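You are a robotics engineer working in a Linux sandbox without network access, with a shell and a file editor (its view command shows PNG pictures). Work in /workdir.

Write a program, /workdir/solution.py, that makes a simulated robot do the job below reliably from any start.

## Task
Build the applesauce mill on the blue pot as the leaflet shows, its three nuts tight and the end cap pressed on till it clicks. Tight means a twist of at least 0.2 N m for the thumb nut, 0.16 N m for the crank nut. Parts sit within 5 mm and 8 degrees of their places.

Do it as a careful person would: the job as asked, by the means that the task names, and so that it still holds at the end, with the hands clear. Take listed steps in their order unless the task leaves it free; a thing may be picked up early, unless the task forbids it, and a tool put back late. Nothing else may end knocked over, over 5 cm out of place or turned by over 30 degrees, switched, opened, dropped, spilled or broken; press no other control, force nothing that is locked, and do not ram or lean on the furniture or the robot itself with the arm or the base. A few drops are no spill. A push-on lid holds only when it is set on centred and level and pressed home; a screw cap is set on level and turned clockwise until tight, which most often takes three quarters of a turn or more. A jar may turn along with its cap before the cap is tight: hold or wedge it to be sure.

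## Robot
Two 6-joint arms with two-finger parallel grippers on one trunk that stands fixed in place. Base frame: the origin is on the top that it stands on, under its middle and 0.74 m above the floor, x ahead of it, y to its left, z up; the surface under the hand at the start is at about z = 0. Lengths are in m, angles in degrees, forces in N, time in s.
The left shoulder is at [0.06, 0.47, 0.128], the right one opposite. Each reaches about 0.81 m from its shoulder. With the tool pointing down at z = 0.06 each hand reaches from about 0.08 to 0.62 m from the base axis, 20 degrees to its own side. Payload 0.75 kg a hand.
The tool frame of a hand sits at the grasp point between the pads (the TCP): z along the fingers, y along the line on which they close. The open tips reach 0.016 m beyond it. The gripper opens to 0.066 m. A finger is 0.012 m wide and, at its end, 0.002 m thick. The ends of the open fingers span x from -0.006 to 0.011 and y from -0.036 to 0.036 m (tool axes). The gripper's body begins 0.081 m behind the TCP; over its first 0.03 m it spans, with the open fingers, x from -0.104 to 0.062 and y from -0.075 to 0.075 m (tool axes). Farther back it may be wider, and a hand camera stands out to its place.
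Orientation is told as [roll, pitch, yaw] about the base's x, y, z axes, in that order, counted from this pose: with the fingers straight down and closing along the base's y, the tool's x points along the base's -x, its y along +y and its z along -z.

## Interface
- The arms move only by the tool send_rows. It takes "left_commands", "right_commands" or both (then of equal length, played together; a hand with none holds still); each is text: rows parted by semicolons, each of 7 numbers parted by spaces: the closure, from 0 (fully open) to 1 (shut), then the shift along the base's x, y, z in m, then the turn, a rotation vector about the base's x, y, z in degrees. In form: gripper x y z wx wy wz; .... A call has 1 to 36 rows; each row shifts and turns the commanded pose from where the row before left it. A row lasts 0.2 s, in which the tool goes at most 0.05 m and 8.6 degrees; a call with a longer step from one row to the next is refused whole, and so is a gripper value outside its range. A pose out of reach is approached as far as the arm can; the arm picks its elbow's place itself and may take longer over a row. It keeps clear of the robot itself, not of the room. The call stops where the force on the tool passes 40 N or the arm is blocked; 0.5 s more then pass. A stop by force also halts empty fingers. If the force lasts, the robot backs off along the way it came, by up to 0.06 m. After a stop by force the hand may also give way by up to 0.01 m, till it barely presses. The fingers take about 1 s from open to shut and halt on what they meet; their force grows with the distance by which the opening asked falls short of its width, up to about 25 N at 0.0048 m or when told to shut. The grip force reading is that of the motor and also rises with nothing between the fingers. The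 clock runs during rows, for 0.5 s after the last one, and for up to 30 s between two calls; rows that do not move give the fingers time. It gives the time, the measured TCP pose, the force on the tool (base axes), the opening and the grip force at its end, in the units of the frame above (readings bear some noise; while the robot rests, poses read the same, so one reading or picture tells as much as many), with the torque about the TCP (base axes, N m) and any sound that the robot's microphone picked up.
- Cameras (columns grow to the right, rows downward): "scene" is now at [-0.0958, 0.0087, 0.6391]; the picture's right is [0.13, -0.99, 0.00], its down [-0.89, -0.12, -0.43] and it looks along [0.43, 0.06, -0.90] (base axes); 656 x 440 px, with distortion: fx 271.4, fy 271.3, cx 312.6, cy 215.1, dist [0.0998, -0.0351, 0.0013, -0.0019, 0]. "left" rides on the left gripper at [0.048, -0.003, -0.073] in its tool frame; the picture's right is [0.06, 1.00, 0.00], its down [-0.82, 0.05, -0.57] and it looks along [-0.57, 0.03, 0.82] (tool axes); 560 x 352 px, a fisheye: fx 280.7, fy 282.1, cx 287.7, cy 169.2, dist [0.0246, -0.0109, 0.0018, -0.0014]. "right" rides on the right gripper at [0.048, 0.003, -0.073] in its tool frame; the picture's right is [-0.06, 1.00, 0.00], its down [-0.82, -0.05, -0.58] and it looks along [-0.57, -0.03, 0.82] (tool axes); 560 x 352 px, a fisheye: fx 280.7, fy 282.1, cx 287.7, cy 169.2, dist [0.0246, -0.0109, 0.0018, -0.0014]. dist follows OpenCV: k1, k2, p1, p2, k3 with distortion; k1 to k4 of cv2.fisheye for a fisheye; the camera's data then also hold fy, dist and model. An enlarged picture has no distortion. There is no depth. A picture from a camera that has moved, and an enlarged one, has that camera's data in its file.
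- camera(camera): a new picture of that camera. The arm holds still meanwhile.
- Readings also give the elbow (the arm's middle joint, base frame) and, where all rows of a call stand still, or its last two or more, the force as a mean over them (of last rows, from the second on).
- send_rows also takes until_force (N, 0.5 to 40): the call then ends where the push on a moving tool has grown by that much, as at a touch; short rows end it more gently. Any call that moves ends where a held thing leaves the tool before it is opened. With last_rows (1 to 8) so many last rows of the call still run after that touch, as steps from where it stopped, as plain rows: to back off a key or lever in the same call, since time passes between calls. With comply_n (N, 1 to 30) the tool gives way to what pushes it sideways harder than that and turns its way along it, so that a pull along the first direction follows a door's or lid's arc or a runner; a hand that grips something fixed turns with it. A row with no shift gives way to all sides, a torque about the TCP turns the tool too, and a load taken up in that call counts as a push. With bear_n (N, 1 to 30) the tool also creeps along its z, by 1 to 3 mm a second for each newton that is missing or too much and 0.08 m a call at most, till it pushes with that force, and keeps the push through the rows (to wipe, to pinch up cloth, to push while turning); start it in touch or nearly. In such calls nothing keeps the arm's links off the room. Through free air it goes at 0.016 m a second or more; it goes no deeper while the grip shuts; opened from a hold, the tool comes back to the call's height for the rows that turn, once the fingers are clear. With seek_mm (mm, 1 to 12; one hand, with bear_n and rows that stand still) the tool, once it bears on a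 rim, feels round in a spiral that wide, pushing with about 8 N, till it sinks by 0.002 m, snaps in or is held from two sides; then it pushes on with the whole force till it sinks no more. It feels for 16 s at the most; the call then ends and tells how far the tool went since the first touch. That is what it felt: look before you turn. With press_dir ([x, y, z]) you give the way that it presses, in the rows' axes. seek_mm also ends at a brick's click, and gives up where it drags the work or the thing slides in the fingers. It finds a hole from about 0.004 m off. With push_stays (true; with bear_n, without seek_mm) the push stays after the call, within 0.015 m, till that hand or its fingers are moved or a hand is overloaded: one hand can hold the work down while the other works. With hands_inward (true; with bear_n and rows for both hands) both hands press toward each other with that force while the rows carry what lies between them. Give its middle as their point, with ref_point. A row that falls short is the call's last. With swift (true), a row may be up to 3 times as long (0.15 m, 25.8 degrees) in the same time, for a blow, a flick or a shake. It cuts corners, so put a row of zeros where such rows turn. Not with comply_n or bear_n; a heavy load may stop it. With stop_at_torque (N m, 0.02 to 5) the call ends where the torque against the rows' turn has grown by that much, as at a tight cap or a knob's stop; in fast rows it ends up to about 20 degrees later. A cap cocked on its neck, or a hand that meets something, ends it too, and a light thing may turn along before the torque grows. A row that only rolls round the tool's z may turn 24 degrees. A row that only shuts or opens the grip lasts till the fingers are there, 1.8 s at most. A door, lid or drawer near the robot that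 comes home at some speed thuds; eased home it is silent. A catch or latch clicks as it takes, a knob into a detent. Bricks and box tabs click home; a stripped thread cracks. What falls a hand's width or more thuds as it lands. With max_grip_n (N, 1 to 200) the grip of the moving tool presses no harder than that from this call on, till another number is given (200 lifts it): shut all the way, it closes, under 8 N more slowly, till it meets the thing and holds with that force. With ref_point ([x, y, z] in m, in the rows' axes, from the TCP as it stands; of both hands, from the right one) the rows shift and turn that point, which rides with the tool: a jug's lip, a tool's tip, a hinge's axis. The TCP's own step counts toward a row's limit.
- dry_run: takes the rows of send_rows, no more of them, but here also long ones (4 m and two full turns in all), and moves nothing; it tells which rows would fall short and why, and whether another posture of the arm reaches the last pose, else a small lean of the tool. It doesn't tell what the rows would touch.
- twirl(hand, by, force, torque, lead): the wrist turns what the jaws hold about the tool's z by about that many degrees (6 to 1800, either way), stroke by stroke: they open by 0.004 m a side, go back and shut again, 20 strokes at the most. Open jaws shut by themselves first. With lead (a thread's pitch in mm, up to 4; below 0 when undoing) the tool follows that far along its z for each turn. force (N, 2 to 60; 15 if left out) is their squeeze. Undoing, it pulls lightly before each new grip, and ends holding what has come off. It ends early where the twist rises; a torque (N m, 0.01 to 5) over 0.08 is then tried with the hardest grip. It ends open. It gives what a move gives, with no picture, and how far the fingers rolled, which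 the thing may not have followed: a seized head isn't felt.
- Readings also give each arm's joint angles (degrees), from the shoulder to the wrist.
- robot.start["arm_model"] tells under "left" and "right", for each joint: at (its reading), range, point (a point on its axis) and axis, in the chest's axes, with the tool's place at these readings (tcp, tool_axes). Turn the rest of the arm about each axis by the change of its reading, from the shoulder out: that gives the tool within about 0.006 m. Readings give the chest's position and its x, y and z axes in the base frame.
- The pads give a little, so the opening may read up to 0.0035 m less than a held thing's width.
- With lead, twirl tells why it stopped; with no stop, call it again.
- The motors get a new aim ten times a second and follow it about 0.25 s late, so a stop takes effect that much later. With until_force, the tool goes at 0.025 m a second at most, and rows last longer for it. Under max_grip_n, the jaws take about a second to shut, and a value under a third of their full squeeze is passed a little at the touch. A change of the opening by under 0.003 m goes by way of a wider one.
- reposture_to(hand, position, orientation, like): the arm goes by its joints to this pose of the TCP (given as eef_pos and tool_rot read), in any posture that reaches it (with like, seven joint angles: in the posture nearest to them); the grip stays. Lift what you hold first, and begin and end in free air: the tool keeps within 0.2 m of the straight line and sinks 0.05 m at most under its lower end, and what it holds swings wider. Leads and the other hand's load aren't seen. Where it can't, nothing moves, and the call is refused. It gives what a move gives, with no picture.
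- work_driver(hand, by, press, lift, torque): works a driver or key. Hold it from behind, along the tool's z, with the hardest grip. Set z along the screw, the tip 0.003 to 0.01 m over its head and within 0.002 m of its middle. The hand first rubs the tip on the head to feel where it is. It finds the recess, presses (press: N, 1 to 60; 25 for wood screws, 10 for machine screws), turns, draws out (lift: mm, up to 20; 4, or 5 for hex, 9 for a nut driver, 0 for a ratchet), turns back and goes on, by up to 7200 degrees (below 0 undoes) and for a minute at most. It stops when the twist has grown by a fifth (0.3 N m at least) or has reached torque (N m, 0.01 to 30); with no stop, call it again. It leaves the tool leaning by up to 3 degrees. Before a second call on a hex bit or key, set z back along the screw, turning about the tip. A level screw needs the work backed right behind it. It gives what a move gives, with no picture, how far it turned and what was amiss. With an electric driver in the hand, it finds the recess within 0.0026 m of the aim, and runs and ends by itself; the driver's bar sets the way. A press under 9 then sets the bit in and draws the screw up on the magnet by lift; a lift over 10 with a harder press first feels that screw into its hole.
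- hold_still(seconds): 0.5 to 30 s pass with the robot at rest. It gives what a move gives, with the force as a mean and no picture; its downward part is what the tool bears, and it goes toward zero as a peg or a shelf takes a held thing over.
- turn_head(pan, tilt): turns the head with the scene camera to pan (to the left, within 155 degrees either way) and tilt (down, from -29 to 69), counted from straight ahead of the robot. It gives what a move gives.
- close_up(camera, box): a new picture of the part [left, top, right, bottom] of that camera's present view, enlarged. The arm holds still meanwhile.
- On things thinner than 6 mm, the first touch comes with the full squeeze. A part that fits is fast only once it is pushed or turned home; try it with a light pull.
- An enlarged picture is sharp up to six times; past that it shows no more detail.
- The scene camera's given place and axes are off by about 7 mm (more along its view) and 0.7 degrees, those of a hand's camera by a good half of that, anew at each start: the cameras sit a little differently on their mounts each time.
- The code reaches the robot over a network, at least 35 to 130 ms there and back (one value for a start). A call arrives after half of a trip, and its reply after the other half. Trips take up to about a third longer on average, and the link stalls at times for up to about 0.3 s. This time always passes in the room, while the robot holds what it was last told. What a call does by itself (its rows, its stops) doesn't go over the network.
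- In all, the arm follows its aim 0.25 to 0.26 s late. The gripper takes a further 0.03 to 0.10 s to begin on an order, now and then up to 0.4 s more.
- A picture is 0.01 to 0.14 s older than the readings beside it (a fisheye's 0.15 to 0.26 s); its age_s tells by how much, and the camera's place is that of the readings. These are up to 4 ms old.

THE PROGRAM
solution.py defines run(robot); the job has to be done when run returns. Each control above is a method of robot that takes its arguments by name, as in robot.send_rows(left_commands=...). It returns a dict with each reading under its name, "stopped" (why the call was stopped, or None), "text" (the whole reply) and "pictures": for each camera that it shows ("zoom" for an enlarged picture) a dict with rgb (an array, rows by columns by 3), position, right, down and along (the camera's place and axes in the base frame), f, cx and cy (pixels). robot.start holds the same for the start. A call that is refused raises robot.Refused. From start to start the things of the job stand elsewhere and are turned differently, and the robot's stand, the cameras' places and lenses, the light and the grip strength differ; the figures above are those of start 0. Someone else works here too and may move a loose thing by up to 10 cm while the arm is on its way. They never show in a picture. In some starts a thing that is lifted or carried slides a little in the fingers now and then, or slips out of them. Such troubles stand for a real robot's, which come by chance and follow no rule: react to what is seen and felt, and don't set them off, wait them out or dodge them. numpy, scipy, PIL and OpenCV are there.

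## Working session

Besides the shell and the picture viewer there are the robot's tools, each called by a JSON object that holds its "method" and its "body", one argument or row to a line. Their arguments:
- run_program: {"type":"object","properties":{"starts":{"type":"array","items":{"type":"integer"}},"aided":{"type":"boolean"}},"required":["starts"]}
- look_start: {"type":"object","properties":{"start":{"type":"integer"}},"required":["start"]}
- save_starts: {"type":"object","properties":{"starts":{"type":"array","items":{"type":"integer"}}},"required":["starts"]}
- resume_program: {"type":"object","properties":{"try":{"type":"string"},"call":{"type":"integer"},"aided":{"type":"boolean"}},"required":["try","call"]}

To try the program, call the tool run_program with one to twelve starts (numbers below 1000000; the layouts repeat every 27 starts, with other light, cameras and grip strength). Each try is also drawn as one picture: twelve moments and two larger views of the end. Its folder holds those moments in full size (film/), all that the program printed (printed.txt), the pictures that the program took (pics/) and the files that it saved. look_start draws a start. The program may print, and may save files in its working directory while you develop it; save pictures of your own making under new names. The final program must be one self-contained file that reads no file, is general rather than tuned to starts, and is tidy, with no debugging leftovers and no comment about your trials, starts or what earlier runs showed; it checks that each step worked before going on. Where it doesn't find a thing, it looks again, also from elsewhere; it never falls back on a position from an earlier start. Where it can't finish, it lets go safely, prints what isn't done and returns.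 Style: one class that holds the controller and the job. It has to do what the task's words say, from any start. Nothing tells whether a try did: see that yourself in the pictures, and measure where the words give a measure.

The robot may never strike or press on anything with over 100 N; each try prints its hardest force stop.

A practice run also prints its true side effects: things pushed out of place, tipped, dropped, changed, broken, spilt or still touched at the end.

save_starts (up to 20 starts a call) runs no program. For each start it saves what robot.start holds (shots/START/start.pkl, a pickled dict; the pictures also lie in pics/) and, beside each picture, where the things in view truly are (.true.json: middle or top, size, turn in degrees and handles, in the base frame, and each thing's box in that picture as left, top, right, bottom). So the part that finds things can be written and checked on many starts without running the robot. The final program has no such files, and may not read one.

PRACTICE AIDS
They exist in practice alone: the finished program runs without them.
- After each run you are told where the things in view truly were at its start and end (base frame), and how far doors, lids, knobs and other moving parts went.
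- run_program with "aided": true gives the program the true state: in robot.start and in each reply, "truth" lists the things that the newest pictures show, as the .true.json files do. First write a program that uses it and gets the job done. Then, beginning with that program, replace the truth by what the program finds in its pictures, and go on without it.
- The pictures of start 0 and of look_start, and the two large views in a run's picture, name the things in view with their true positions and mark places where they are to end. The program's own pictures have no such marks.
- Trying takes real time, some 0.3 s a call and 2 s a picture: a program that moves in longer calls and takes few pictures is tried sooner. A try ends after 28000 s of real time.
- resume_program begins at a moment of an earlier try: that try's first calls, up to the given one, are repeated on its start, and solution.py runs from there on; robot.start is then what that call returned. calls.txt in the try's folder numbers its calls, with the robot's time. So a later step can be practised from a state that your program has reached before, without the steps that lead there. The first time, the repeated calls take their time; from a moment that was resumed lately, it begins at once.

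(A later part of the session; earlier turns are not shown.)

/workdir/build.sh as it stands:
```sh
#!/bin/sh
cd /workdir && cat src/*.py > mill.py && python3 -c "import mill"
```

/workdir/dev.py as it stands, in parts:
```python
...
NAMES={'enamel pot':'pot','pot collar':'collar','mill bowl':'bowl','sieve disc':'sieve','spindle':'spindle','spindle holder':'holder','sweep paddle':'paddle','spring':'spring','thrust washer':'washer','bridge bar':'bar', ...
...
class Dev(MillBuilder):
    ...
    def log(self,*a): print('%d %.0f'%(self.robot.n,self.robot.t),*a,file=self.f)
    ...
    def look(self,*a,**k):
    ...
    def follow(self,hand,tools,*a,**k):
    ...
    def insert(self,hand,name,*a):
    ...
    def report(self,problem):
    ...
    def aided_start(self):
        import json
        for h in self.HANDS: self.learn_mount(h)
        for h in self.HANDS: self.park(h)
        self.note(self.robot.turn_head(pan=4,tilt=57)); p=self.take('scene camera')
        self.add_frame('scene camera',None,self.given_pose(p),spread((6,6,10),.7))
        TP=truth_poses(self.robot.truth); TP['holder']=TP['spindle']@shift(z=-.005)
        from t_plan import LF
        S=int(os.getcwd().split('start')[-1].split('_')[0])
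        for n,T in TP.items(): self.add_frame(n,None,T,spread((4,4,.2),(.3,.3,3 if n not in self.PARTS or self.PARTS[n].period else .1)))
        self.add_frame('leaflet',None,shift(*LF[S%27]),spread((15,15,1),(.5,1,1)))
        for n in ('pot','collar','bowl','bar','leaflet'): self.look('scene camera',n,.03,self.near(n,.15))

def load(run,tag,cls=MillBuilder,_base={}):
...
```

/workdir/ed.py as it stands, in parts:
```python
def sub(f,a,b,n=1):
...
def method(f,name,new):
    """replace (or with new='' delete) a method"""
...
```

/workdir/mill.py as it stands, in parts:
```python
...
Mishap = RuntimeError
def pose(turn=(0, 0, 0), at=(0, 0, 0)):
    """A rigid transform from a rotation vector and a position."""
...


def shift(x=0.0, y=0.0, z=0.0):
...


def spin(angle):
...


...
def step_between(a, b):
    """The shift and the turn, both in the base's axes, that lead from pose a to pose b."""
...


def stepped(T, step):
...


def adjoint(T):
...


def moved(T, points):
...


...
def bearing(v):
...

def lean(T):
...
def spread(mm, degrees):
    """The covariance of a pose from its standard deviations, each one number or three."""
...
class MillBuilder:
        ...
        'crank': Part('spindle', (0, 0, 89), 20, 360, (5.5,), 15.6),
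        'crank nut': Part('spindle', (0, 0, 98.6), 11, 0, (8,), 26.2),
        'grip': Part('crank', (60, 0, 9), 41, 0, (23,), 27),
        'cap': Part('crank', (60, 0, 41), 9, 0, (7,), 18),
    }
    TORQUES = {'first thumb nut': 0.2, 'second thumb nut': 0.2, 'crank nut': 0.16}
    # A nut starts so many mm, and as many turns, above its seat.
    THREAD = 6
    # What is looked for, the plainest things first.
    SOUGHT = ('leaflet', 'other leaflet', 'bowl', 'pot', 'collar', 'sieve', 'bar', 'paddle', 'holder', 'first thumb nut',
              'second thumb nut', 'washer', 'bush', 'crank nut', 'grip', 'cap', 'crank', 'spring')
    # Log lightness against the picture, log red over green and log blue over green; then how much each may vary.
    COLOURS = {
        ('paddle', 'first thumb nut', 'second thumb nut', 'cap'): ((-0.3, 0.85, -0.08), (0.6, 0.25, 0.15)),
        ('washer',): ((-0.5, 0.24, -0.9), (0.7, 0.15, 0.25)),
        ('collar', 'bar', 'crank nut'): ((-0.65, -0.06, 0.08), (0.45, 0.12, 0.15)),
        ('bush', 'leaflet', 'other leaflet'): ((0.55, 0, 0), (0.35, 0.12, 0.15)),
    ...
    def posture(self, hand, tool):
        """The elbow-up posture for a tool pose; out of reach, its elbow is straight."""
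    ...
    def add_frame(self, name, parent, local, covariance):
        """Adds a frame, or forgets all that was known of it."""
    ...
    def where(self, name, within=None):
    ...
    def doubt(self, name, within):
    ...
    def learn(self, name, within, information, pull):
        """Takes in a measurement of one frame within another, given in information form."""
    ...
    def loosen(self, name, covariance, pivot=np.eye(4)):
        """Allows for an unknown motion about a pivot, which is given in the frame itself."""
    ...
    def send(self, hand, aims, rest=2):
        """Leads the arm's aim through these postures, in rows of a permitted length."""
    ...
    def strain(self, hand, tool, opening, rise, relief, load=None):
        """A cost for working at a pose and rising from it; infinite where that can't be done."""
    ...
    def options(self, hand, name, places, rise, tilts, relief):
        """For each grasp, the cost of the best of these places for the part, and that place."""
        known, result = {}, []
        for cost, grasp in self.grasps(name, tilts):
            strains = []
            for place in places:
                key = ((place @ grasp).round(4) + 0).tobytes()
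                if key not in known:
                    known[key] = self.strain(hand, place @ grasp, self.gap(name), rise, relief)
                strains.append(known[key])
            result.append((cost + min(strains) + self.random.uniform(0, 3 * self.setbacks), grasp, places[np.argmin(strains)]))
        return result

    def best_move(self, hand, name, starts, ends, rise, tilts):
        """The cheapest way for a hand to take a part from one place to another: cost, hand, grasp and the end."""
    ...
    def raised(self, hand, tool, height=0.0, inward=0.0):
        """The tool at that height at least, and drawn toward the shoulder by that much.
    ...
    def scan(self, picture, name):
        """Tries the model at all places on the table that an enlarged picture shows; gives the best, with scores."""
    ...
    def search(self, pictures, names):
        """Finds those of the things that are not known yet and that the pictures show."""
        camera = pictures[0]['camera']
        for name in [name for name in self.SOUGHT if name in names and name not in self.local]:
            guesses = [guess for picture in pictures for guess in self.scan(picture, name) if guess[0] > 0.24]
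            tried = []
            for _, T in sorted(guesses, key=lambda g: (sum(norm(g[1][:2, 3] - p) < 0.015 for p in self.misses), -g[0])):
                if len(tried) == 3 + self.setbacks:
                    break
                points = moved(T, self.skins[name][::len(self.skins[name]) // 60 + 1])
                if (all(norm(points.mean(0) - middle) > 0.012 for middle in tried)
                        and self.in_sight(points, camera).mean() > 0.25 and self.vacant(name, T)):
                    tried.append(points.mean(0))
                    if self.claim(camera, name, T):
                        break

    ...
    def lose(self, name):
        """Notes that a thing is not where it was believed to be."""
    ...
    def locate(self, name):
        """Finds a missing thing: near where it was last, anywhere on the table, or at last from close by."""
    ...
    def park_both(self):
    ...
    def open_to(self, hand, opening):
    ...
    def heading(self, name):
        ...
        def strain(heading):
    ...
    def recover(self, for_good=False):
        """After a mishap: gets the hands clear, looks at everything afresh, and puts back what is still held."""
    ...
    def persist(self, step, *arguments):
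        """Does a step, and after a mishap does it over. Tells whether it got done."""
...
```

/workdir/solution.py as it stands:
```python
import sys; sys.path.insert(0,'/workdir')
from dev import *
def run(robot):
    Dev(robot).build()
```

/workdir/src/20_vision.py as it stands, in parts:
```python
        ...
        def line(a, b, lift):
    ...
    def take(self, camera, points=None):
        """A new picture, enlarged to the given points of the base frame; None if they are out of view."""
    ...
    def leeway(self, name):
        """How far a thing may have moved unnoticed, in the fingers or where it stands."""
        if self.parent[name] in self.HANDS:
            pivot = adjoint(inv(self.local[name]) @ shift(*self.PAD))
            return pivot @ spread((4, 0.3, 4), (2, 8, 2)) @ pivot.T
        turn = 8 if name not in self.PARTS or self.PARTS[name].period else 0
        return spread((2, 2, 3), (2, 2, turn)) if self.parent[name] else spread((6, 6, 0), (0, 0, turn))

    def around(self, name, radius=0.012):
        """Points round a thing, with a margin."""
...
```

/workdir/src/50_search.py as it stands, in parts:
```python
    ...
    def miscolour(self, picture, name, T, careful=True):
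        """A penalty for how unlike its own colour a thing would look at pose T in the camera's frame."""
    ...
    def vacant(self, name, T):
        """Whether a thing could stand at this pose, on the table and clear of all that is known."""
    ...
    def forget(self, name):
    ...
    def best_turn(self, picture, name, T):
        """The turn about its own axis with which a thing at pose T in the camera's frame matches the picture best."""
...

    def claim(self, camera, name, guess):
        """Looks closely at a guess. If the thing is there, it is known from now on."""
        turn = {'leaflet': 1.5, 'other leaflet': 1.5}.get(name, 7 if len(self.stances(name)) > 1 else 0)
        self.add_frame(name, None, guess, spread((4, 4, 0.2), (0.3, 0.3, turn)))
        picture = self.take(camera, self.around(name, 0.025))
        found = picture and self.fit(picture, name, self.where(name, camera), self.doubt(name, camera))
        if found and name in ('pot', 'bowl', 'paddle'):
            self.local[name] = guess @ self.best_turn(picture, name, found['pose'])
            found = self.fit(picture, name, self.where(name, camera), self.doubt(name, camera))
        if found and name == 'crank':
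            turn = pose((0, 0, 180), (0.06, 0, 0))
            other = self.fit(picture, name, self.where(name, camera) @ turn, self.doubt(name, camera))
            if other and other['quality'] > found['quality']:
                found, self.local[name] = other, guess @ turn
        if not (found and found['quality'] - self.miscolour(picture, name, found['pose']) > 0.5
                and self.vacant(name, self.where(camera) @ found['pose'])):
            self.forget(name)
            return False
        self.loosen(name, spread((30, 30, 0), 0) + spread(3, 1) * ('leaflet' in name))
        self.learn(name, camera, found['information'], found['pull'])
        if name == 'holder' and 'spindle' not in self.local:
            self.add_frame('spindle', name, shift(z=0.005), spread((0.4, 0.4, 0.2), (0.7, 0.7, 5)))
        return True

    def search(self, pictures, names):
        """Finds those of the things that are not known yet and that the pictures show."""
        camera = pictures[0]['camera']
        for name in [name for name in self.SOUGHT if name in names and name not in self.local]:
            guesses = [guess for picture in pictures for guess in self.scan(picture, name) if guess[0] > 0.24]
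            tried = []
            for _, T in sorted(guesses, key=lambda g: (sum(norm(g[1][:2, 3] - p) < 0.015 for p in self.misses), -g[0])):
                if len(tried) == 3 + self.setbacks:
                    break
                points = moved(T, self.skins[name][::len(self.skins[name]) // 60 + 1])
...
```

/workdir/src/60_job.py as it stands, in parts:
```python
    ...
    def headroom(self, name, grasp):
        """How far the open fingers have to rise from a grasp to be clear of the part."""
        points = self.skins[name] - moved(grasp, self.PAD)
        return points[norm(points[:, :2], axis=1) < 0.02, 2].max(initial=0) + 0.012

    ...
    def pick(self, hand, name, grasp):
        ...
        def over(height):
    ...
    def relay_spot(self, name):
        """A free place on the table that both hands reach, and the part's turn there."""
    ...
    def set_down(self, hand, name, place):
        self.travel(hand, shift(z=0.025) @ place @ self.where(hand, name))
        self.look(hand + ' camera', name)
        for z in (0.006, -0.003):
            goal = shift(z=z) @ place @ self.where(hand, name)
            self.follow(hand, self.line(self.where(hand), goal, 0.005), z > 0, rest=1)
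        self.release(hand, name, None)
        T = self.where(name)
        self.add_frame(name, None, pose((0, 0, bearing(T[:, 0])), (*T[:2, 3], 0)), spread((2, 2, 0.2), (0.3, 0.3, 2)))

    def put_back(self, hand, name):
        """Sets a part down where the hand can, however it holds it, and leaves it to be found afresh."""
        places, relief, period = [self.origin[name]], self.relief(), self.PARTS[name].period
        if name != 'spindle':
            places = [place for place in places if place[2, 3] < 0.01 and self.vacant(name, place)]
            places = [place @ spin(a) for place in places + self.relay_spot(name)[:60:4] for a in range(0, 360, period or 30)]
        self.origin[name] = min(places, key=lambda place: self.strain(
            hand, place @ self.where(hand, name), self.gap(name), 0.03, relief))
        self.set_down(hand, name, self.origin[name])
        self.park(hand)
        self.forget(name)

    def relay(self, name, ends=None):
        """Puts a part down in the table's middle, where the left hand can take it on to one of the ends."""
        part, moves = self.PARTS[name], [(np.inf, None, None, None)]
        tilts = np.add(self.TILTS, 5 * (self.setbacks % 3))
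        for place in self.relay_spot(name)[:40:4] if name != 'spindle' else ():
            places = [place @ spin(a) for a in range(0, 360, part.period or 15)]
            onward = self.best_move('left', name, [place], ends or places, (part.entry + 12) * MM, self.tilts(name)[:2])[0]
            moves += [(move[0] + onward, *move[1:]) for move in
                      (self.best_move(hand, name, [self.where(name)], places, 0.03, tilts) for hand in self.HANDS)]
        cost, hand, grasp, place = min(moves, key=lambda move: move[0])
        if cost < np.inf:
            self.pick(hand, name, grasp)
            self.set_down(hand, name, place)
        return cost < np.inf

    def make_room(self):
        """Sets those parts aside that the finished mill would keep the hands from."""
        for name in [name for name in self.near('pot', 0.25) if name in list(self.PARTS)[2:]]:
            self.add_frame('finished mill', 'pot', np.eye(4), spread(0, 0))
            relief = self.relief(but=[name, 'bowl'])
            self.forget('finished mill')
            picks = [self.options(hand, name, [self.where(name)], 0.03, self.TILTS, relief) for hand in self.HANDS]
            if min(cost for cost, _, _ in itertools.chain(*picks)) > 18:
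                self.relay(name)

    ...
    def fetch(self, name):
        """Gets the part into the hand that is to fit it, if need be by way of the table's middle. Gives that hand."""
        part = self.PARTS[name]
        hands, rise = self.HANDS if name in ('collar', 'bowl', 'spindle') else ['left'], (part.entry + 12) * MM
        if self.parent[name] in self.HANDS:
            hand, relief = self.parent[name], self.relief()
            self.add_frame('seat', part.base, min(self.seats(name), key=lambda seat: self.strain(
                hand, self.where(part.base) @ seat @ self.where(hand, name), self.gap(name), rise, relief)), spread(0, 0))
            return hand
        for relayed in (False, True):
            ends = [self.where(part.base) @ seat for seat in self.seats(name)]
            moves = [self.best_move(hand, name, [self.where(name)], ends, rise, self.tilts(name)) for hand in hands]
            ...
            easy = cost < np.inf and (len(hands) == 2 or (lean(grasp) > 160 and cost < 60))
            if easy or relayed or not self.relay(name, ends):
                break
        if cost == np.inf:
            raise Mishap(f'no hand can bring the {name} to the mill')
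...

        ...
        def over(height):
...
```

```bash
cd /workdir
cat > e.py <<'E'
from ed import *
sub('00','''    # What is looked for, the plainest''','''    # The leans with which a part that has fallen over comes to rest.
    TOPPLED = {'spindle': (90, 102), 'spring': (90,), 'first thumb nut': (90,), 'second thumb nut': (90,),
               'bush': (62, 90, 180), 'crank': (99, -99), 'crank nut': (90,), 'grip': (84,), 'cap': (90,)}
    # What is looked for, the plainest''')
sub('20','''        turn = 8 if name not in self.PARTS or self.PARTS[name].period else 0
        return spread((2, 2, 3), (2, 2, turn)) if self.parent[name] else spread((6, 6, 0), (0, 0, turn))
''','''        turn = 8 if name not in self.PARTS or self.PARTS[name].period or self.toppled(name) else 0
        return spread((2, 2, 3), (2, 2, turn)) if self.parent[name] else self.level(name, (6, 6, 0), (0, 0, turn))

    def toppled(self, name):
        return lean(self.where(name)) > 30

    def middle(self, name):
        """The place on the table under a thing's middle."""
        return shift(*moved(self.where(name), self.skins[name].mean(0))[:2])

    def level(self, name, mm, degrees):
        """The covariance of a thing's pose from standard deviations in the base's axes."""
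        axes = adjoint(inv(self.where(name)) @ self.middle(name))
        return axes @ spread(mm, degrees) @ axes.T
''')
method('50','stances','''
    def resting(self, name, angle):
        """A thing on the table, with its middle over the origin and its top leaning toward x by an angle."""
        T = pose((0, abs(angle), 0)) @ spin(90 * np.sign(angle) * (name == 'crank'))
        points = moved(T, self.skins[name])
        return shift(*-points.mean(0)[:2], -points[:, 2].min()) @ T

    def stances(self, name):
        """The poses in which a thing may rest over the origin. One that has gone astray may have fallen over."""
        turns = {'pot': range(0, 180, 12), 'bowl': range(0, 180, 9), 'paddle': range(0, 180, 12), 'bar': range(0, 180, 5),
                 'crank': range(0, 360, 10), 'holder': range(0, 90, 10), 'spindle': ()}.get(name, [0])
        ways = [(turn, 0) for turn in turns]
        if name in self.origin:
            ways += itertools.product(range(0, 360, {'spindle': 6, 'crank': 10}.get(name, 20)), self.TOPPLED.get(name, ()))
        return [spin(turn) @ self.resting(name, angle) for turn, angle in ways]
''')
method('50','claim','''
    def claim(self, camera, name, guess):
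        """Looks closely at a guess. If the thing is there, it is known from now on."""
        def attempt(T):
            turn = {'leaflet': 1.5, 'other leaflet': 1.5}.get(name, 7 if len(self.stances(name)) > 1 else 0)
            self.local[name] = T
            self.add_frame(name, None, T, self.level(name, (4, 4, 0.2), (0.3, 0.3, turn)) + spread(1, 2) * self.toppled(name))
            return self.fit(picture, name, self.where(name, camera), self.doubt(name, camera))

        def merit(T):
            fit = attempt(T)
            return fit['quality'] - 0.05 * self.toppled(name) if fit else 0

        self.add_frame(name, None, guess, spread(0, 0))
        picture = self.take(camera, self.around(name, 0.025))
        found = picture and attempt(guess)
        if found and name in ('pot', 'bowl', 'paddle'):
            found = attempt(guess @ self.best_turn(picture, name, found['pose']))
        elif found and name in ('crank', 'spindle'):
            about_turn = pose((0, 0, 180), (0.06, 0, 0)) if name == 'crank' else pose((180, 0, 0), (0, 0, 0.109))
            found = attempt(max(guess, guess @ about_turn, key=merit))
        elif found and name in self.origin and name in self.TOPPLED:
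            found = attempt(max([self.middle(name) @ stance for stance in self.stances(name)], key=merit))
        if not (found and found['quality'] - self.miscolour(picture, name, found['pose']) > 0.5
                and self.vacant(name, self.where(camera) @ found['pose'])):
            self.forget(name)
            return False
        self.loosen(name, self.level(name, (30, 30, 0), 0) + spread(3, 1) * ('leaflet' in name))
        self.learn(name, camera, found['information'], found['pull'])
        if name == 'holder' and 'spindle' not in self.local:
            self.add_frame('spindle', name, shift(z=0.005), spread((0.4, 0.4, 0.2), (0.7, 0.7, 5)))
        return True
''')
sub('40','''            strains = []
            for place in places:
''','''            strains = []
            for place in places:
                if place[2, 2] < 0.87 and abs(place[2, :3] @ grasp[:3, 1]) > 0.13:
                    strains.append(np.inf)
                    continue
''')
sub('60','''        points = self.skins[name] - moved(grasp, self.PAD)
''','''        points = (self.skins[name] - moved(grasp, self.PAD)) @ self.where(name)[:3, :3].T
''')
sub('60','''        T = self.where(name)
        self.add_frame(name, None, pose((0, 0, bearing(T[:, 0])), (*T[:2, 3], 0)), spread((2, 2, 0.2), (0.3, 0.3, 2)))
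''','''        place = stepped(place, step_between(place, self.where(name)) * (1, 1, 0, 0, 0, 1))
        self.add_frame(name, None, place, self.level(name, (2, 2, 0.2), (0.3, 0.3, 2)))
''')
sub('60','place[2, 3] < 0.01 and','place[2, 3] < 0.03 and')
sub('60','''    def make_room(self):''','''    def stand_up(self, name):
        """Sets a part that has fallen over upright, or else lays it down so that the next move can do that."""
        tilts, spots = (47, -42, 60, 75, -75, 90, -90, 105, -105, 120, -120, 135, -135), self.relay_spot(name)[:48:6]
        for angle in (0, *self.TOPPLED.get(name, ()))[name == 'spindle':]:
            places = [pose((0, 0, turn + bearing(self.shoulder['left'] - spot[:3, 3])), spot[:3, 3]) @ self.resting(name, angle)
                      for spot in spots for turn in ((0, 20, -20) if angle else range(0, 360, 20))]
            cost, hand, grasp, place = min((self.best_move(hand, name, [self.where(name)], places, 0.03, tilts)
                                            for hand in self.HANDS), key=lambda move: move[0])
            if cost < np.inf:
                self.pick(hand, name, grasp)
                return self.set_down(hand, name, place)
        raise Mishap(f'no hand can set the {name} upright')

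    def make_room(self):''')
sub('60','''        for relayed in (False, True):
            ends =''','''        relayed = False
        for moves_left in range(4, -1, -1):
            ends =''')
sub('60','''            if easy or relayed or not self.relay(name, ends):
                break
''','''            if easy or relayed or not moves_left:
                break
            relayed = not self.toppled(name)
            self.relay(name, ends) if relayed else self.stand_up(name)
''')
sub('60','''            self.set_down(hand, name, place)
        return cost < np.inf
''','''            self.set_down(hand, name, place)
''')
E
python3 e.py && ./build.sh; grep -n "spindle\|holder" src/50_search.py src/60_job.py | cut -c1-170; grep "TRUE crank\|MOVED" runs/035_start255/log.txt | tail -3
```

```text
src/50_search.py:60:                 'crank': range(0, 360, 10), 'holder': range(0, 90, 10), 'spindle': ()}.get(name, [0])
src/50_search.py:63:            ways += itertools.product(range(0, 360, {'spindle': 6, 'crank': 10}.get(name, 20)), self.TOPPLED.get(name, ()))
src/50_search.py:104:        elif found and name in ('crank', 'spindle'):
src/50_search.py:115:        if name == 'holder' and 'spindle' not in self.local:
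src/50_search.py:116:            self.add_frame('spindle', name, shift(z=0.005), spread((0.4, 0.4, 0.2), (0.7, 0.7, 5)))
src/50_search.py:198:        name = 'holder' if self.parent[name] == 'holder' else name
src/50_search.py:218:        if name == 'spindle':
src/50_search.py:219:            self.forget('holder')
src/50_search.py:220:        name = 'holder' if name == 'spindle' else name
src/60_job.py:48:        names = [n for n in self.things() if n in ('pot', 'holder', *self.PARTS) and norm((self.where(n) - self.where(name))[:2, 3]) < distance]
src/60_job.py:131:            turn = {'bowl': 2, 'spindle': 5, 'paddle': 2.5, 'bar': 0.3, 'crank': 2.5}.get(name, 0.1)
src/60_job.py:132:            tilt = {'spindle': 1.2, 'paddle': 1.5, 'washer': 2, 'bush': 1, 'crank': 2, 'grip': 1, 'cap': 2}.get(name, 0.2)
src/60_job.py:137:            if name == 'spindle' and 'bush' not in self.mill():
src/60_job.py:190:        for thing in (name, self.landmarks()[0], *({self.PARTS[name].base} - {'spindle', 'bowl'})):
src/60_job.py:270:            seat = seat @ spin(90 * round((self.heading('paddle') - self.heading('spindle')) / 90))
src/60_job.py:271:        step = 15 if not part.period or name == 'spindle' else 90 if name == 'paddle' else 180
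src/60_job.py:309:        if name != 'spindle':
src/60_job.py:322:        for place in self.relay_spot(name)[:40:4] if name != 'spindle' else ():
src/60_job.py:335:        for angle in (0, *self.TOPPLED.get(name, ()))[name == 'spindle':]:
src/60_job.py:362:        hands, rise = self.HANDS if name in ('collar', 'bowl', 'spindle') else ['left'], (part.entry + 12) * MM
src/60_job.py:393:            # Once they are on the spindle, these parts draw it to the middle, where the bar's hole is.
src/60_job.py:572:                if for_good or name not in ('collar', 'spindle') or self.setbacks > 2:
332 559 MOVED bar [0.156, -0.092, 0.005] [0.062, -0.061, 0.005] 0
```

```bash
cd /workdir && cat > e.py <<'E'
from ed import *
sub('50',"for name in [name for name in self.SOUGHT if name in names and name not in self.local]:","for name in [name for name in names if name not in self.local]:")
sub('50','''            self.forget('holder')
        name = 'holder' if name == 'spindle' else name
''','''            self.forget('holder')
            self.locate('holder')
            if name not in self.origin or self.look('scene camera', name, 0.03)[name] is not False:
                return
            self.forget(name)
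''')
E
python3 e.py && ./build.sh; cat > drop.py <<'E'
import sys; sys.path.insert(0,'/workdir')
from dev import *
class Drop(Dev):
    def tr(self,tag,name):
        self.take('scene camera')
        for t in self.robot.truth:
            if NAMES.get(t['name'])==name: self.log('TR',tag,name,t['centre'],'yaw',t['yaw'],'tilt',t['tilt'],*([(self.middle(name)[:2,3]).round(3),'lean %.0f top to %.0f'%(lean(self.where(name)),bearing(self.where(name)[:,2]))] if name in self.local else []))
    def topple(self,name,rng):
        T=self.where(name)
        _,hand,grasp,_=min((self.best_move(h,name,[T],[T],.05,self.TILTS) for h in self.HANDS),key=lambda m:m[0])
        self.pick(hand,name,grasp); tool=self.where(hand)
        if name=='spindle': goal=shift(*rng.normal(0,.006,2),.01)@tool
        else:
            relief=self.relief(); tool=self.raised(hand,tool,.07)
            goals=[stepped(tool,np.r_[0,0,0,55*spin(a)[:3,0]]) for a in (rng.uniform(0,360,8) if name!='crank' else self.heading(name)+np.array([0,180]))]
            goal=min(goals,key=lambda g:self.strain(hand,g,.03,0,relief)>40)
        self.follow(hand,self.line(self.where(hand),tool,.02)+self.line(tool,goal,.02))
        self.open_to(hand,self.opening[hand]+.008); self.lose(name); self.send(hand,[],rest=5)
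        self.aim[hand]=self.aim[hand]; self.recover(); self.tr('fell',name)
    def right(self,name):
        if name not in self.local: self.locate(name)
        self.tr('found',name)
        for i in range(3):
            if self.toppled(name) and not (i and name=='spindle'):
                self.stand_up(name); self.park_both(); self.tr('moved',name)
def run(robot):
    m=Drop(robot); S=int(os.getcwd().split('start')[-1].split('_')[0]); rng=np.random.default_rng(S)
    m.persist(m.survey)
    others=['spring','first thumb nut','bush','crank nut','grip','cap']
    for name in ['crank',others[S%6],others[(S+3+S//6%2)%6]]:
        try: m.setbacks=0; m.topple(name,rng)
        except Exception as e: m.report(e); m.persist(m.recover); continue
        m.mishaps=0; m.log('RESULT',name,m.persist(m.right,name))
    for name in ('collar','bowl','sieve'): m.persist(m.add_part,name)
    m.topple('spindle',rng); m.mishaps=6
    m.log('RESULT','spindle',m.persist(m.add_part,'spindle')); m.tr('end','spindle')
E
cp drop.py solution.py; cat > t_a.py <<'E'
from dev import *
m=load('035_start255',898); m.origin['crank']=np.eye(4); t=time.time()
g=sorted(m.scan(m.pic,'crank'),key=lambda g:-g[0])[:3]; print(time.time()-t,[(round(s,2),T[:3,3].round(3),round(lean(T)),round(bearing(T[:,2]))) for s,T in g])
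m.take=lambda *a:m.pic; print(m.claim('scene camera','crank',g[0][1]))
f=m.fit(m.pic,'crank',m.where('crank','scene camera'),m.doubt('crank','scene camera')); print(f['quality'],lean(m.where('crank')))
m.pick=lambda h,n,g:print(h,lean(g),m.posture(h,m.where(n)@g).round()); m.set_down=lambda h,n,p:print(p[:3,3],lean(p)); m.clears_base=lambda *a:True
t=time.time(); m.stand_up('crank'); print(time.time()-t)
for n in m.SOUGHT: print(n,(m.resting(n,0)[:3,3]*1e3).round(1),end='; ')
E
OMP_NUM_THREADS=1 python3 t_a.py
```

```text
1.040130853652954 [(np.float32(0.41), array([0.17, 0.02, 0.01]), 99, -20), (np.float64(0.35), array([-0.01, -0.04,  0.01]), 99, 90), (np.float32(0.33), array([0.28, 0.11, 0.01]), 99, 140)]
True
0.70471025 91.4731770302851
right 75.0 [ 81.  36.  86. -16.  59. -77.]
[ 0.08 -0.1   0.01] 99.0
10.49457573890686
leaflet [-116.    0.    0.]; other leaflet [-116.    0.    0.]; bowl [-0.1 -0.   0. ]; pot [-0. -0.  0.]; collar [ 0. -0.  0.]; sieve [-0. -0.  0.]; bar [-0.  -0.3  0. ]; paddle [ 0. -0.  0.]; holder [0. 0. 0.]; first thumb nut [-0.1 -0.   0. ]; second thumb nut [-0.1 -0.   0. ]; washer [ 0. -0.  0.]; bush [0. 0. 0.]; crank nut [0. 0. 0.]; grip [0. 0. 0.]; cap [-0. -0.  0.]; crank [-35.1  -0.1   0. ]; spring [-0.  0. -1.]; 
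```

```bash
cd /workdir && cat > e.py <<'E'
from ed import *
sub('00',"(99, -99)","(92, -92)")
sub('50',"spread(1, 2) * self.toppled","spread(1, 3) * self.toppled")
sub('50',"shift(*-points.mean(0)[:2], -points[:, 2].min()) @ T","shift(*-points.mean(0)[:2], -points[:, 2].min()) @ T if name in self.TOPPLED else T")
E
python3 e.py && ./build.sh; cat > t_a.py <<'E'
from dev import *
rng=np.random.default_rng(1)
for name in ('crank','cap','bush','grip'):
  for k in range(2):
    m=load('035_start249','before_bush'); m.origin[name]=m.where(name)
    st=[s for s in m.stances(name) if lean(s)>30]; m.local[name]=m.middle(name)@st[rng.integers(len(st))]
    def sd(h,n,p): print('->',p[:2,3],round(lean(p)),end='; '); m.local[n]=p
    m.pick=lambda h,n,g:print(h,round(180-lean(g)),m.posture(h,m.where(n)@g).round(),end=' '); m.set_down=sd; m.clears_base=lambda *a:True
    t=time.time(); print(name,round(lean(m.local[name])),round(bearing(m.local[name][:,2])),end=': ')
    for i in range(3):
        if m.toppled(name):
            try: m.stand_up(name)
            except Mishap as e: print(e); break
    print(round(time.time()-t))
E
OMP_NUM_THREADS=1 python3 t_a.py
```

```text
crank 92 170: right 42 [ 48.  48.  80. -68.  44. 107.] -> [0.32 0.01] 0; 4
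crank 92 180: right 42 [ 45.  45.  86. -76.  34. 106.] -> [0.32 0.01] 0; 4
cap 90 -100: right 42 [ 35.  56.  63.  58.  38. -86.] -> [ 0.23 -0.03] 0; 6
cap 90 -20: left 120 [-53.  66.  35.  19.  54. 139.] -> [0.2  0.02] 90; left 42 [ -82.   29.  115.  110.   23. -132.] -> [0.2  0.03] 0; 22
bush 90 0: left 90 [-9. 39. 78.  0. 62. -9.] -> [0.21 0.02] 62; left 42 [-76.  31.  96.  14.  36. -33.] -> [0.2  0.03] 0; 8
bush 90 40: left 75 [ -4.  46.  68. -11.  77. 139.] -> [0.2  0.02] 62; left 42 [-73.  30.  97.   0.  33.  -0.] -> [0.2  0.03] 0; 8
grip 84 -80: right 42 [   9.   32.  104.   52.   58. -125.] -> [ 0.23 -0.03] 0; 2
grip 84 -20: right 42 [  18.   52.   67.   24.   96. -147.] -> [ 0.23 -0.03] 0; 2
```

{"method": "run_program", "body": {
  "starts": [243,245,246,248,250,251,252,253,256,258],
  "aided": true
}}

```text
start 243: the program ran to its end; ended at 540 s after 440 calls; force stops 0; side effects: none; picture: runs/036_start243/film.png
truly, at the start (base frame, m): enamel pot middle [0.288, 0.088, 0.04], turned -85.0 degrees; pot collar middle [0.254, -0.149, 0.009], turned -99.0 degrees; mill bowl middle [0.393, 0.345, 0.051], turned -90.0 degrees; sieve disc middle [0.119, 0.228, 0.011], turned -102.0 degrees; spindle middle [0.499, -0.271, 0.06], turned -70.0 degrees; sweep paddle middle [0.22, -0.306, 0.02], turned 174.0 degrees; spring middle [0.376, -0.388, 0.012], turned -32.0 degrees; thrust washer middle [0.446, 0.136, 0.004], turned 20.0 degrees; bridge bar middle [0.404, -0.179, 0.005], turned -94.0 degrees; bearing bush middle [0.259, 0.26, 0.009], turned -37.0 degrees; crank middle [0.551, -0.185, 0.025], turned -1.0 degrees; wooden grip middle [0.097, -0.111, 0.016], turned -53.0 degrees; thumb nut middle [0.272, 0.418, 0.007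], turned 120.0 degrees; thumb nut middle [0.449, 0.072, 0.007], turned 147.0 degrees; crank nut middle [0.444, -0.431, 0.008], turned 45.0 degrees; end cap middle [0.339, -0.321, 0.008], turned 94.0 degrees
truly, at the end (base frame, m): enamel pot middle [0.288, 0.088, 0.04], turned -85.0 degrees; pot collar middle [0.288, 0.087, 0.083], turned -140.0 degrees; mill bowl middle [0.287, 0.087, 0.125], turned -148.0 degrees; sieve disc middle [0.288, 0.086, 0.089], turned -86.0 degrees; spindle middle [0.511, -0.277, 0.063], turned -87.0 degrees; sweep paddle middle [0.22, -0.306, 0.02], turned 174.0 degrees; spring middle [0.453, -0.392, 0.012], turned -28.0 degrees; thrust washer middle [0.446, 0.136, 0.004], turned 20.0 degrees; bridge bar middle [0.404, -0.179, 0.005], turned -94.0 degrees; bearing bush middle [0.259, 0.26, 0.009], turned -37.0 degrees; crank middle [0.151, -0.023, 0.025], turned 120.0 degrees; wooden grip middle [0.097, -0.111, 0.016], turned -53.0 degrees; thumb nut middle [0.272, 0.418, 0.007], turned 120.0 degrees; crank nut middle [0.444, -0.431, 0.008], turned 45.0 degrees; end cap middle [0.339, -0.321, 0.008], turned 94.0 degrees; spindle holder middle [0.498, -0.271, 0.01], turned -70.0 degrees

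start 245: the program ran to its end; ended at 627 s after 457 calls; force stops 0; side effects: none; picture: runs/036_start245/film.png
truly, at the start (base frame, m): enamel pot middle [0.38, 0.096, 0.04], turned 178.0 degrees; pot collar middle [0.26, -0.112, 0.009], turned -92.0 degrees; mill bowl middle [0.366, 0.452, 0.051], turned -94.0 degrees; sieve disc middle [0.153, 0.111, 0.011], turned -131.0 degrees; spindle middle [0.442, -0.285, 0.06], turned -106.0 degrees; sweep paddle middle [0.151, -0.282, 0.02], turned 129.0 degrees; spring middle [0.616, -0.292, 0.012], turned -98.0 degrees; thrust washer middle [0.15, 0.261, 0.004], turned -175.0 degrees; bridge bar middle [0.403, -0.116, 0.005], turned -89.0 degrees; bearing bush middle [0.233, 0.439, 0.009], turned 28.0 degrees; crank middle [0.459, -0.072, 0.025], turned -92.0 degrees; wooden grip middle [0.464, -0.176, 0.016], turned 34.0 degrees; thumb nut middle [0.385, 0.302, 0.007], turned -40.0 degrees; thumb nut middle [0.217, 0.232, 0.007], turned -61.0 degrees; crank nut middle [0.62, -0.216, 0.008], turned -20.0 degrees; end cap middle [0.344, -0.307, 0.008], turned -106.0 degrees
truly, at the end (base frame, m): enamel pot middle [0.38, 0.096, 0.04], turned 178.0 degrees; pot collar middle [0.379, 0.097, 0.083], turned -18.0 degrees; mill bowl middle [0.378, 0.097, 0.125], turned -139.0 degrees; sieve disc middle [0.376, 0.097, 0.089], turned -105.0 degrees; spindle middle [0.376, 0.097, 0.139], turned -35.0 degrees; sweep paddle middle [0.151, -0.282, 0.02], turned 129.0 degrees; spring middle [0.616, -0.292, 0.012], turned -98.0 degrees; thrust washer middle [0.15, 0.261, 0.004], turned -175.0 degrees; bridge bar middle [0.403, -0.116, 0.005], turned -89.0 degrees; bearing bush middle [0.267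, 0.44, 0.009], turned 141.0 degrees; crank middle [0.51, -0.027, 0.025], turned -105.0 degrees; wooden grip middle [0.464, -0.176, 0.016], turned 34.0 degrees; thumb nut middle [0.385, 0.302, 0.007], turned -40.0 degrees; thumb nut middle [0.217, 0.232, 0.007], turned -61.0 degrees; crank nut middle [0.62, -0.216, 0.008], turned -20.0 degrees; end cap middle [0.095, -0.049, 0.008], turned -80.0 degrees

start 246: the program ran to its end; ended at 805 s after 644 calls; force stops 0; side effects: none; picture: runs/036_start246/film.png
truly, at the start (base frame, m): enamel pot middle [0.273, 0.091, 0.04], turned -4.0 degrees; pot collar middle [0.225, -0.13, 0.009], turned -105.0 degrees; mill bowl middle [0.393, 0.345, 0.051], turned -90.0 degrees; sieve disc middle [0.236, 0.275, 0.011], turned -84.0 degrees; spindle middle [0.425, -0.322, 0.06], turned -77.0 degrees; sweep paddle middle [0.116, -0.337, 0.02], turned 101.0 degrees; spring middle [0.423, -0.427, 0.012], turned -89.0 degrees; thrust washer middle [0.169, 0.375, 0.004], turned 0.0 degrees; bridge bar middle [0.377, -0.13, 0.005], turned -95.0 degrees; bearing bush middle [0.099, 0.137, 0.009], turned 104.0 degrees; crank middle [0.458, -0.115, 0.025], turned -87.0 degrees; wooden grip middle [0.212, -0.274, 0.016], turned 78.0 degrees; thumb nut middle [0.263, 0.421, 0.007], turned 151.0 degrees; thumb nut middle [0.232, 0.364, 0.007], turned 172.0 degrees; crank nut middle [0.496, -0.223, 0.008], turned -119.0 degrees; end cap middle [0.417, -0.386, 0.008], turned -46.0 degrees
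truly, at the end (base frame, m): enamel pot middle [0.273, 0.091, 0.04], turned -4.0 degrees; pot collar middle [0.274, 0.091, 0.083], turned -52.0 degrees; mill bowl middle [0.274, 0.092, 0.125], turned -151.0 degrees; sieve disc middle [0.273, 0.093, 0.089], turned -115.0 degrees; spindle middle [0.412, -0.27, 0.018], turned 103.0 degrees; sweep paddle middle [0.116, -0.337, 0.02], turned 101.0 degrees; spring middle [0.471, -0.411, 0.008], turned -47.0 degrees; thrust washer middle [0.169, 0.375, 0.004], turned 0.0 degrees; bridge bar middle [0.377, -0.13, 0.005], turned -95.0 degrees; bearing bush middle [0.099, 0.137, 0.009], turned 104.0 degrees; crank middle [0.485, -0.085, 0.025], turned -90.0 degrees; wooden grip middle [0.128, -0.24, 0.016], turned 74.0 degrees; thumb nut middle [0.263, 0.421, 0.007], turned 151.0 degrees; thumb nut middle [0.232, 0.364, 0.007], turned 172.0 degrees; crank nut middle [0.496, -0.223, 0.008], turned -119.0 degrees; end cap middle [0.417, -0.386, 0.008], turned -46.0 degrees

start 248: the program ran to its end; ended at 746 s after 595 calls; force stops 0; side effects: none; picture: runs/036_start248/film.png
truly, at the start (base frame, m): enamel pot middle [0.3, 0.083, 0.04], turned -81.0 degrees; pot collar middle [0.33, -0.142, 0.009], turned -88.0 degrees; mill bowl middle [0.445, 0.359, 0.051], turned -91.0 degrees; sieve disc middle [0.28, 0.481, 0.011], turned -119.0 degrees; spindle middle [0.498, -0.325, 0.06], turned -90.0 degrees; sweep paddle middle [0.089, -0.194, 0.02], turned -81.0 degrees; spring middle [0.208, -0.203, 0.012], turned 125.0 degrees; thrust washer middle [0.072, 0.261, 0.004], turned 158.0 degrees; bridge bar middle [0.478, -0.158, 0.005], turned -93.0 degrees; bearing bush middle [0.144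, 0.161, 0.009], turned 136.0 degrees; crank middle [0.459, 0.043, 0.025], turned -175.0 degrees; wooden grip middle [0.68, -0.174, 0.016], turned -70.0 degrees; thumb nut middle [0.123, 0.293, 0.007], turned -131.0 degrees; thumb nut middle [0.258, 0.27, 0.007], turned 119.0 degrees; crank nut middle [0.621, -0.24, 0.008], turned 23.0 degrees; end cap middle [0.353, -0.281, 0.008], turned 65.0 degrees
truly, at the end (base frame, m): enamel pot middle [0.3, 0.083, 0.04], turned -81.0 degrees; pot collar middle [0.3, 0.085, 0.083], turned -125.0 degrees; mill bowl middle [0.299, 0.086, 0.125], turned -148.0 degrees; sieve disc middle [0.299, 0.085, 0.089], turned -177.0 degrees; spindle middle [0.507, -0.367, 0.02], turned 54.0 degrees; sweep paddle middle [0.089, -0.194, 0.02], turned -81.0 degrees; spring middle [0.225, -0.311, 0.008], turned 89.0 degrees; thrust washer middle [0.072, 0.261, 0.004], turned 158.0 degrees; bridge bar middle [0.478, -0.158, 0.005], turned -93.0 degrees; bearing bush middle [0.114, 0.084, 0.009], turned 135.0 degrees; crank middle [0.488, 0.024, 0.025], turned 158.0 degrees; wooden grip middle [0.68, -0.174, 0.016], turned -70.0 degrees; thumb nut middle [0.123, 0.293, 0.007], turned -131.0 degrees; thumb nut middle [0.258, 0.27, 0.007], turned 119.0 degrees; crank nut middle [0.621, -0.24, 0.008], turned 23.0 degrees; end cap middle [0.353, -0.281, 0.008], turned 65.0 degrees

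start 250: the program ran to its end; ended at 1063 s after 777 calls; force stops 0; side effects: none; picture: runs/036_start250/film.png
truly, at the start (base frame, m): enamel pot middle [0.305, 0.091, 0.04], turned -86.0 degrees; pot collar middle [0.235, -0.164, 0.009], turned -106.0 degrees; mill bowl middle [0.394, 0.354, 0.051], turned -89.0 degrees; sieve disc middle [0.06, 0.208, 0.011], turned -23.0 degrees; spindle middle [0.456, -0.316, 0.06], turned -85.0 degrees; sweep paddle middle [0.16, -0.341, 0.02], turned -8.0 degrees; spring middle [0.577, -0.264, 0.012], turned -167.0 degrees; thrust washer middle [0.183, 0.175, 0.004], turned 44.0 degrees; bridge bar middle [0.43, -0.145, 0.005], turned -86.0 degrees; bearing bush middle [0.23, 0.489, 0.009], turned -155.0 degrees; crank middle [0.352, -0.345, 0.025], turned -113.0 degrees; wooden grip middle [0.412, -0.403, 0.016], turned 173.0 degrees; thumb nut middle [0.186, 0.35, 0.007], turned 5.0 degrees; thumb nut middle [0.238, 0.364, 0.007], turned -100.0 degrees; crank nut middle [0.437, 0.041, 0.008], turned 51.0 degrees; end cap middle [0.606, -0.321, 0.008], turned -173.0 degrees
truly, at the end (base frame, m): enamel pot middle [0.305, 0.091, 0.04], turned -86.0 degrees; pot collar middle [0.305, 0.092, 0.083], turned -148.0 degrees; mill bowl middle [0.304, 0.092, 0.125], turned -147.0 degrees; sieve disc middle [0.304, 0.091, 0.089], turned 10.0 degrees; spindle middle [0.128, -0.046, 0.005], turned -12.0 degrees; sweep paddle middle [0.16, -0.341, 0.02], turned -8.0 degrees; spring middle [0.577, -0.264, 0.012], turned -167.0 degrees; thrust washer middle [0.183, 0.175, 0.004], turned 44.0 degrees; bridge bar middle [0.43, -0.145, 0.005], turned -86.0 degrees; bearing bush middle [0.137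, 0.474, 0.011], turned -134.0 degrees; crank middle [0.41, -0.307, 0.025], turned -95.0 degrees; wooden grip middle [0.124, 0.053, 0.016], turned 33.0 degrees; thumb nut middle [0.186, 0.35, 0.007], turned 5.0 degrees; thumb nut middle [0.238, 0.364, 0.007], turned -100.0 degrees; crank nut middle [0.437, 0.041, 0.008], turned 51.0 degrees; end cap middle [0.606, -0.321, 0.008], turned -173.0 degrees

start 251: the program ran to its end; ended at 876 s after 645 calls; force stops 0; side effects: none; picture: runs/036_start251/film.png
truly, at the start (base frame, m): enamel pot middle [0.269, 0.067, 0.04], turned -96.0 degrees; pot collar middle [0.261, -0.166, 0.009], turned -90.0 degrees; mill bowl middle [0.389, 0.366, 0.051], turned -93.0 degrees; sieve disc middle [0.232, 0.269, 0.011], turned -89.0 degrees; spindle middle [0.435, -0.313, 0.06], turned -78.0 degrees; sweep paddle middle [0.223, -0.35, 0.02], turned 1.0 degrees; spring middle [0.36, -0.286, 0.012], turned -104.0 degrees; thrust washer middle [0.186, 0.402, 0.004], turned -138.0 degrees; bridge bar middle [0.446, -0.158, 0.005], turned -87.0 degrees; bearing bush middle [0.139, 0.325, 0.009], turned -178.0 degrees; crank middle [0.435, 0.029, 0.025], turned 77.0 degrees; thumb nut middle [0.265, 0.449, 0.007], turned -100.0 degrees; thumb nut middle [0.271, 0.352, 0.007], turned -71.0 degrees; crank nut middle [0.516, -0.196, 0.008], turned -97.0 degrees; end cap middle [0.379, -0.21, 0.008], turned -15.0 degrees; leaflet middle [0.593, 0.093, 0.133], turned -90.0 degrees
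truly, at the end (base frame, m): enamel pot middle [0.269, 0.067, 0.04], turned -96.0 degrees; pot collar middle [0.27, 0.069, 0.083], turned -160.0 degrees; mill bowl middle [0.269, 0.069, 0.125], turned -153.0 degrees; sieve disc middle [0.268, 0.067, 0.089], turned -122.0 degrees; spindle middle [0.268, 0.068, 0.139], turned -33.0 degrees; sweep paddle middle [0.223, -0.35, 0.02], turned 1.0 degrees; spring middle [0.36, -0.286, 0.012], turned -104.0 degrees; thrust washer middle [0.186, 0.402, 0.004], turned -138.0 degrees; bridge bar middle [0.446, -0.158, 0.005], turned -87.0 degrees; bearing bush middle [0.139, 0.325, 0.009], turned -178.0 degrees; crank middle [0.381, 0.024, 0.025], turned 75.0 degrees; wooden grip middle [0.639, -0.285, 0.016], turned -24.0 degrees; thumb nut middle [0.265, 0.449, 0.007], turned -100.0 degrees; thumb nut middle [0.271, 0.352, 0.007], turned -71.0 degrees; crank nut middle [0.127, -0.07, 0.008], turned 139.0 degrees; end cap middle [0.332, -0.225, 0.009], turned 64.0 degrees

start 252: the program ran to its end; ended at 1007 s after 781 calls; force stops 0; side effects: none; picture: runs/036_start252/film.png
truly, at the start (base frame, m): enamel pot middle [0.283, 0.05, 0.04], turned 178.0 degrees; pot collar middle [0.247, -0.144, 0.009], turned 3.0 degrees; mill bowl middle [0.488, 0.428, 0.051], turned 100.0 degrees; sieve disc middle [0.397, 0.207, 0.011], turned 11.0 degrees; spindle middle [0.406, -0.309, 0.06], turned -90.0 degrees; sweep paddle middle [0.251, -0.314, 0.02], turned 14.0 degrees; spring middle [0.444, -0.016, 0.012], turned -40.0 degrees; thrust washer middle [0.304, 0.206, 0.004], turned -100.0 degrees; bridge bar middle [0.432, -0.149, 0.005], turned -91.0 degrees; bearing bush middle [0.19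, 0.234, 0.009], turned 158.0 degrees; crank middle [0.537, -0.311, 0.025], turned -152.0 degrees; wooden grip middle [0.381, -0.133, 0.016], turned 167.0 degrees; thumb nut middle [0.333, 0.459, 0.007], turned 37.0 degrees; thumb nut middle [0.335, 0.394, 0.007], turned -101.0 degrees; crank nut middle [0.446, 0.034, 0.008], turned -7.0 degrees; end cap middle [0.494, 0.038, 0.008], turned 161.0 degrees
truly, at the end (base frame, m):

start 253: the program ran to its end; ended at 495 s after 348 calls; force stops 0; side effects: none; picture: runs/036_start253/film.png
truly, at the start (base frame, m): enamel pot middle [0.344, 0.093, 0.04], turned 2.0 degrees; pot collar middle [0.151, -0.105, 0.009], turned -88.0 degrees; mill bowl middle [0.387, 0.317, 0.051], turned 96.0 degrees; sieve disc middle [0.122, 0.092, 0.011], turned -71.0 degrees; spindle middle [0.552, -0.27, 0.06], turned -117.0 degrees; sweep paddle middle [0.24, -0.329, 0.02], turned 18.0 degrees; spring middle [0.286, -0.188, 0.012], turned 54.0 degrees; thrust washer middle [0.237, 0.328, 0.004], turned -10.0 degrees; bridge bar middle [0.428, -0.194, 0.005], turned 176.0 degrees; bearing bush middle [0.132, 0.365, 0.009], turned -179.0 degrees; crank middle [0.315, -0.068, 0.025], turned 126.0 degrees; wooden grip middle [0.443, -0.392, 0.016], turned -86.0 degrees; thumb nut middle [0.033, 0.25, 0.007], turned 111.0 degrees; thumb nut middle [0.265, 0.231, 0.007], turned 119.0 degrees; crank nut middle [0.417, -0.31, 0.008], turned -1.0 degrees; end cap middle [0.024, -0.242, 0.008], turned 7.0 degrees
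truly, at the end (base frame, m):

start 256: the program ran to its end; ended at 1012 s after 728 calls; force stops 0; side effects: none; picture: runs/036_start256/film.png
truly, at the start (base frame, m): enamel pot middle [0.257, 0.079, 0.04], turned -90.0 degrees; pot collar middle [0.266, -0.145, 0.009], turned -90.0 degrees; mill bowl middle [0.377, 0.357, 0.051], turned -89.0 degrees; sieve disc middle [0.13, 0.311, 0.011], turned -54.0 degrees; spindle middle [0.393, -0.315, 0.06], turned -82.0 degrees; sweep paddle middle [0.258, -0.33, 0.02], turned -66.0 degrees; spring middle [0.439, -0.417, 0.012], turned -63.0 degrees; thrust washer middle [0.263, 0.244, 0.004], turned -171.0 degrees; bridge bar middle [0.39, -0.162, 0.005], turned -93.0 degrees; bearing bush middle [0.099, 0.019, 0.009], turned 93.0 degrees; crank middle [0.418, 0.039, 0.025], turned 78.0 degrees; wooden grip middle [0.447, -0.184, 0.016], turned 34.0 degrees; thumb nut middle [0.237, 0.472, 0.007], turned -77.0 degrees; thumb nut middle [0.239, 0.364, 0.007], turned 134.0 degrees; crank nut middle [0.538, -0.217, 0.008], turned 96.0 degrees; end cap middle [0.467, -0.329, 0.008], turned -108.0 degrees
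truly, at the end (base frame, m): enamel pot middle [0.257, 0.079, 0.04], turned -90.0 degrees; pot collar middle [0.257, 0.078, 0.083], turned -61.0 degrees; mill bowl middle [0.255, 0.079, 0.125], turned -153.0 degrees; sieve disc middle [0.255, 0.08, 0.089], turned -56.0 degrees; spindle middle [0.118, -0.077, 0.005], turned -64.0 degrees; sweep paddle middle [0.258, -0.33, 0.02], turned -66.0 degrees; spring middle [0.439, -0.417, 0.012], turned -63.0 degrees; thrust washer middle [0.263, 0.244, 0.004], turned -171.0 degrees; bridge bar middle [0.39, -0.162, 0.005], turned -93.0 degrees; bearing bush middle [0.099, 0.019, 0.009], turned 93.0 degrees; crank middle [0.344, 0.007, 0.025], turned 57.0 degrees; wooden grip middle [0.472, -0.193, 0.016], turned 39.0 degrees; thumb nut middle [0.093, 0.1, 0.007], turned 132.0 degrees; thumb nut middle [0.239, 0.364, 0.007], turned 134.0 degrees; crank nut middle [0.538, -0.217, 0.008], turned 96.0 degrees; end cap middle [0.467, -0.329, 0.008], turned -108.0 degrees

start 258: the program ran to its end; ended at 685 s after 465 calls; force stops 0; side effects: none; picture: runs/036_start258/film.png
truly, at the start (base frame, m): enamel pot middle [0.385, 0.141, 0.04], turned 159.0 degrees; pot collar middle [0.316, -0.095, 0.009], turned -90.0 degrees; mill bowl middle [0.44, 0.388, 0.051], turned -91.0 degrees; sieve disc middle [0.154, 0.324, 0.011], turned -86.0 degrees; spindle middle [0.533, -0.159, 0.06], turned -120.0 degrees; sweep paddle middle [0.232, -0.26, 0.02], turned -127.0 degrees; spring middle [0.368, -0.293, 0.012], turned -67.0 degrees; thrust washer middle [0.267, 0.384, 0.004], turned 109.0 degrees; bridge bar middle [0.446, -0.11, 0.005], turned -90.0 degrees; bearing bush middle [0.204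, 0.424, 0.009], turned -41.0 degrees; crank middle [0.168, 0.149, 0.025], turned 3.0 degrees; wooden grip middle [0.497, -0.056, 0.016], turned 101.0 degrees; thumb nut middle [0.22, 0.528, 0.007], turned 111.0 degrees; thumb nut middle [0.274, 0.309, 0.007], turned 85.0 degrees; crank nut middle [0.448, -0.262, 0.008], turned -109.0 degrees; end cap middle [0.407, -0.326, 0.008], turned -97.0 degrees
truly, at the end (base frame, m): enamel pot middle [0.386, 0.141, 0.04], turned 159.0 degrees; pot collar middle [0.386, 0.139, 0.083], turned -5.0 degrees; mill bowl middle [0.386, 0.139, 0.125], turned -136.0 degrees; sieve disc middle [0.385, 0.14, 0.089], turned -73.0 degrees; spindle middle [0.385, 0.14, 0.139], turned 178.0 degrees; sweep paddle middle [0.232, -0.26, 0.02], turned -127.0 degrees; spring middle [0.435, -0.281, 0.008], turned 141.0 degrees; thrust washer middle [0.267, 0.384, 0.004], turned 109.0 degrees; bridge bar middle [0.446, -0.11, 0.005], turned -90.0 degrees; bearing bush middle [0.204, 0.424, 0.009], turned -41.0 degrees; crank middle [0.117, 0.212, 0.025], turned -11.0 degrees; wooden grip middle [0.154, 0.073, 0.016], turned -105.0 degrees; thumb nut middle [0.22, 0.528, 0.007], turned 111.0 degrees; thumb nut middle [0.274, 0.309, 0.007], turned 85.0 degrees; crank nut middle [0.449, -0.259, 0.008], turned -110.0 degrees; end cap middle [0.407, -0.327, 0.008], turned -98.0 degrees
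```

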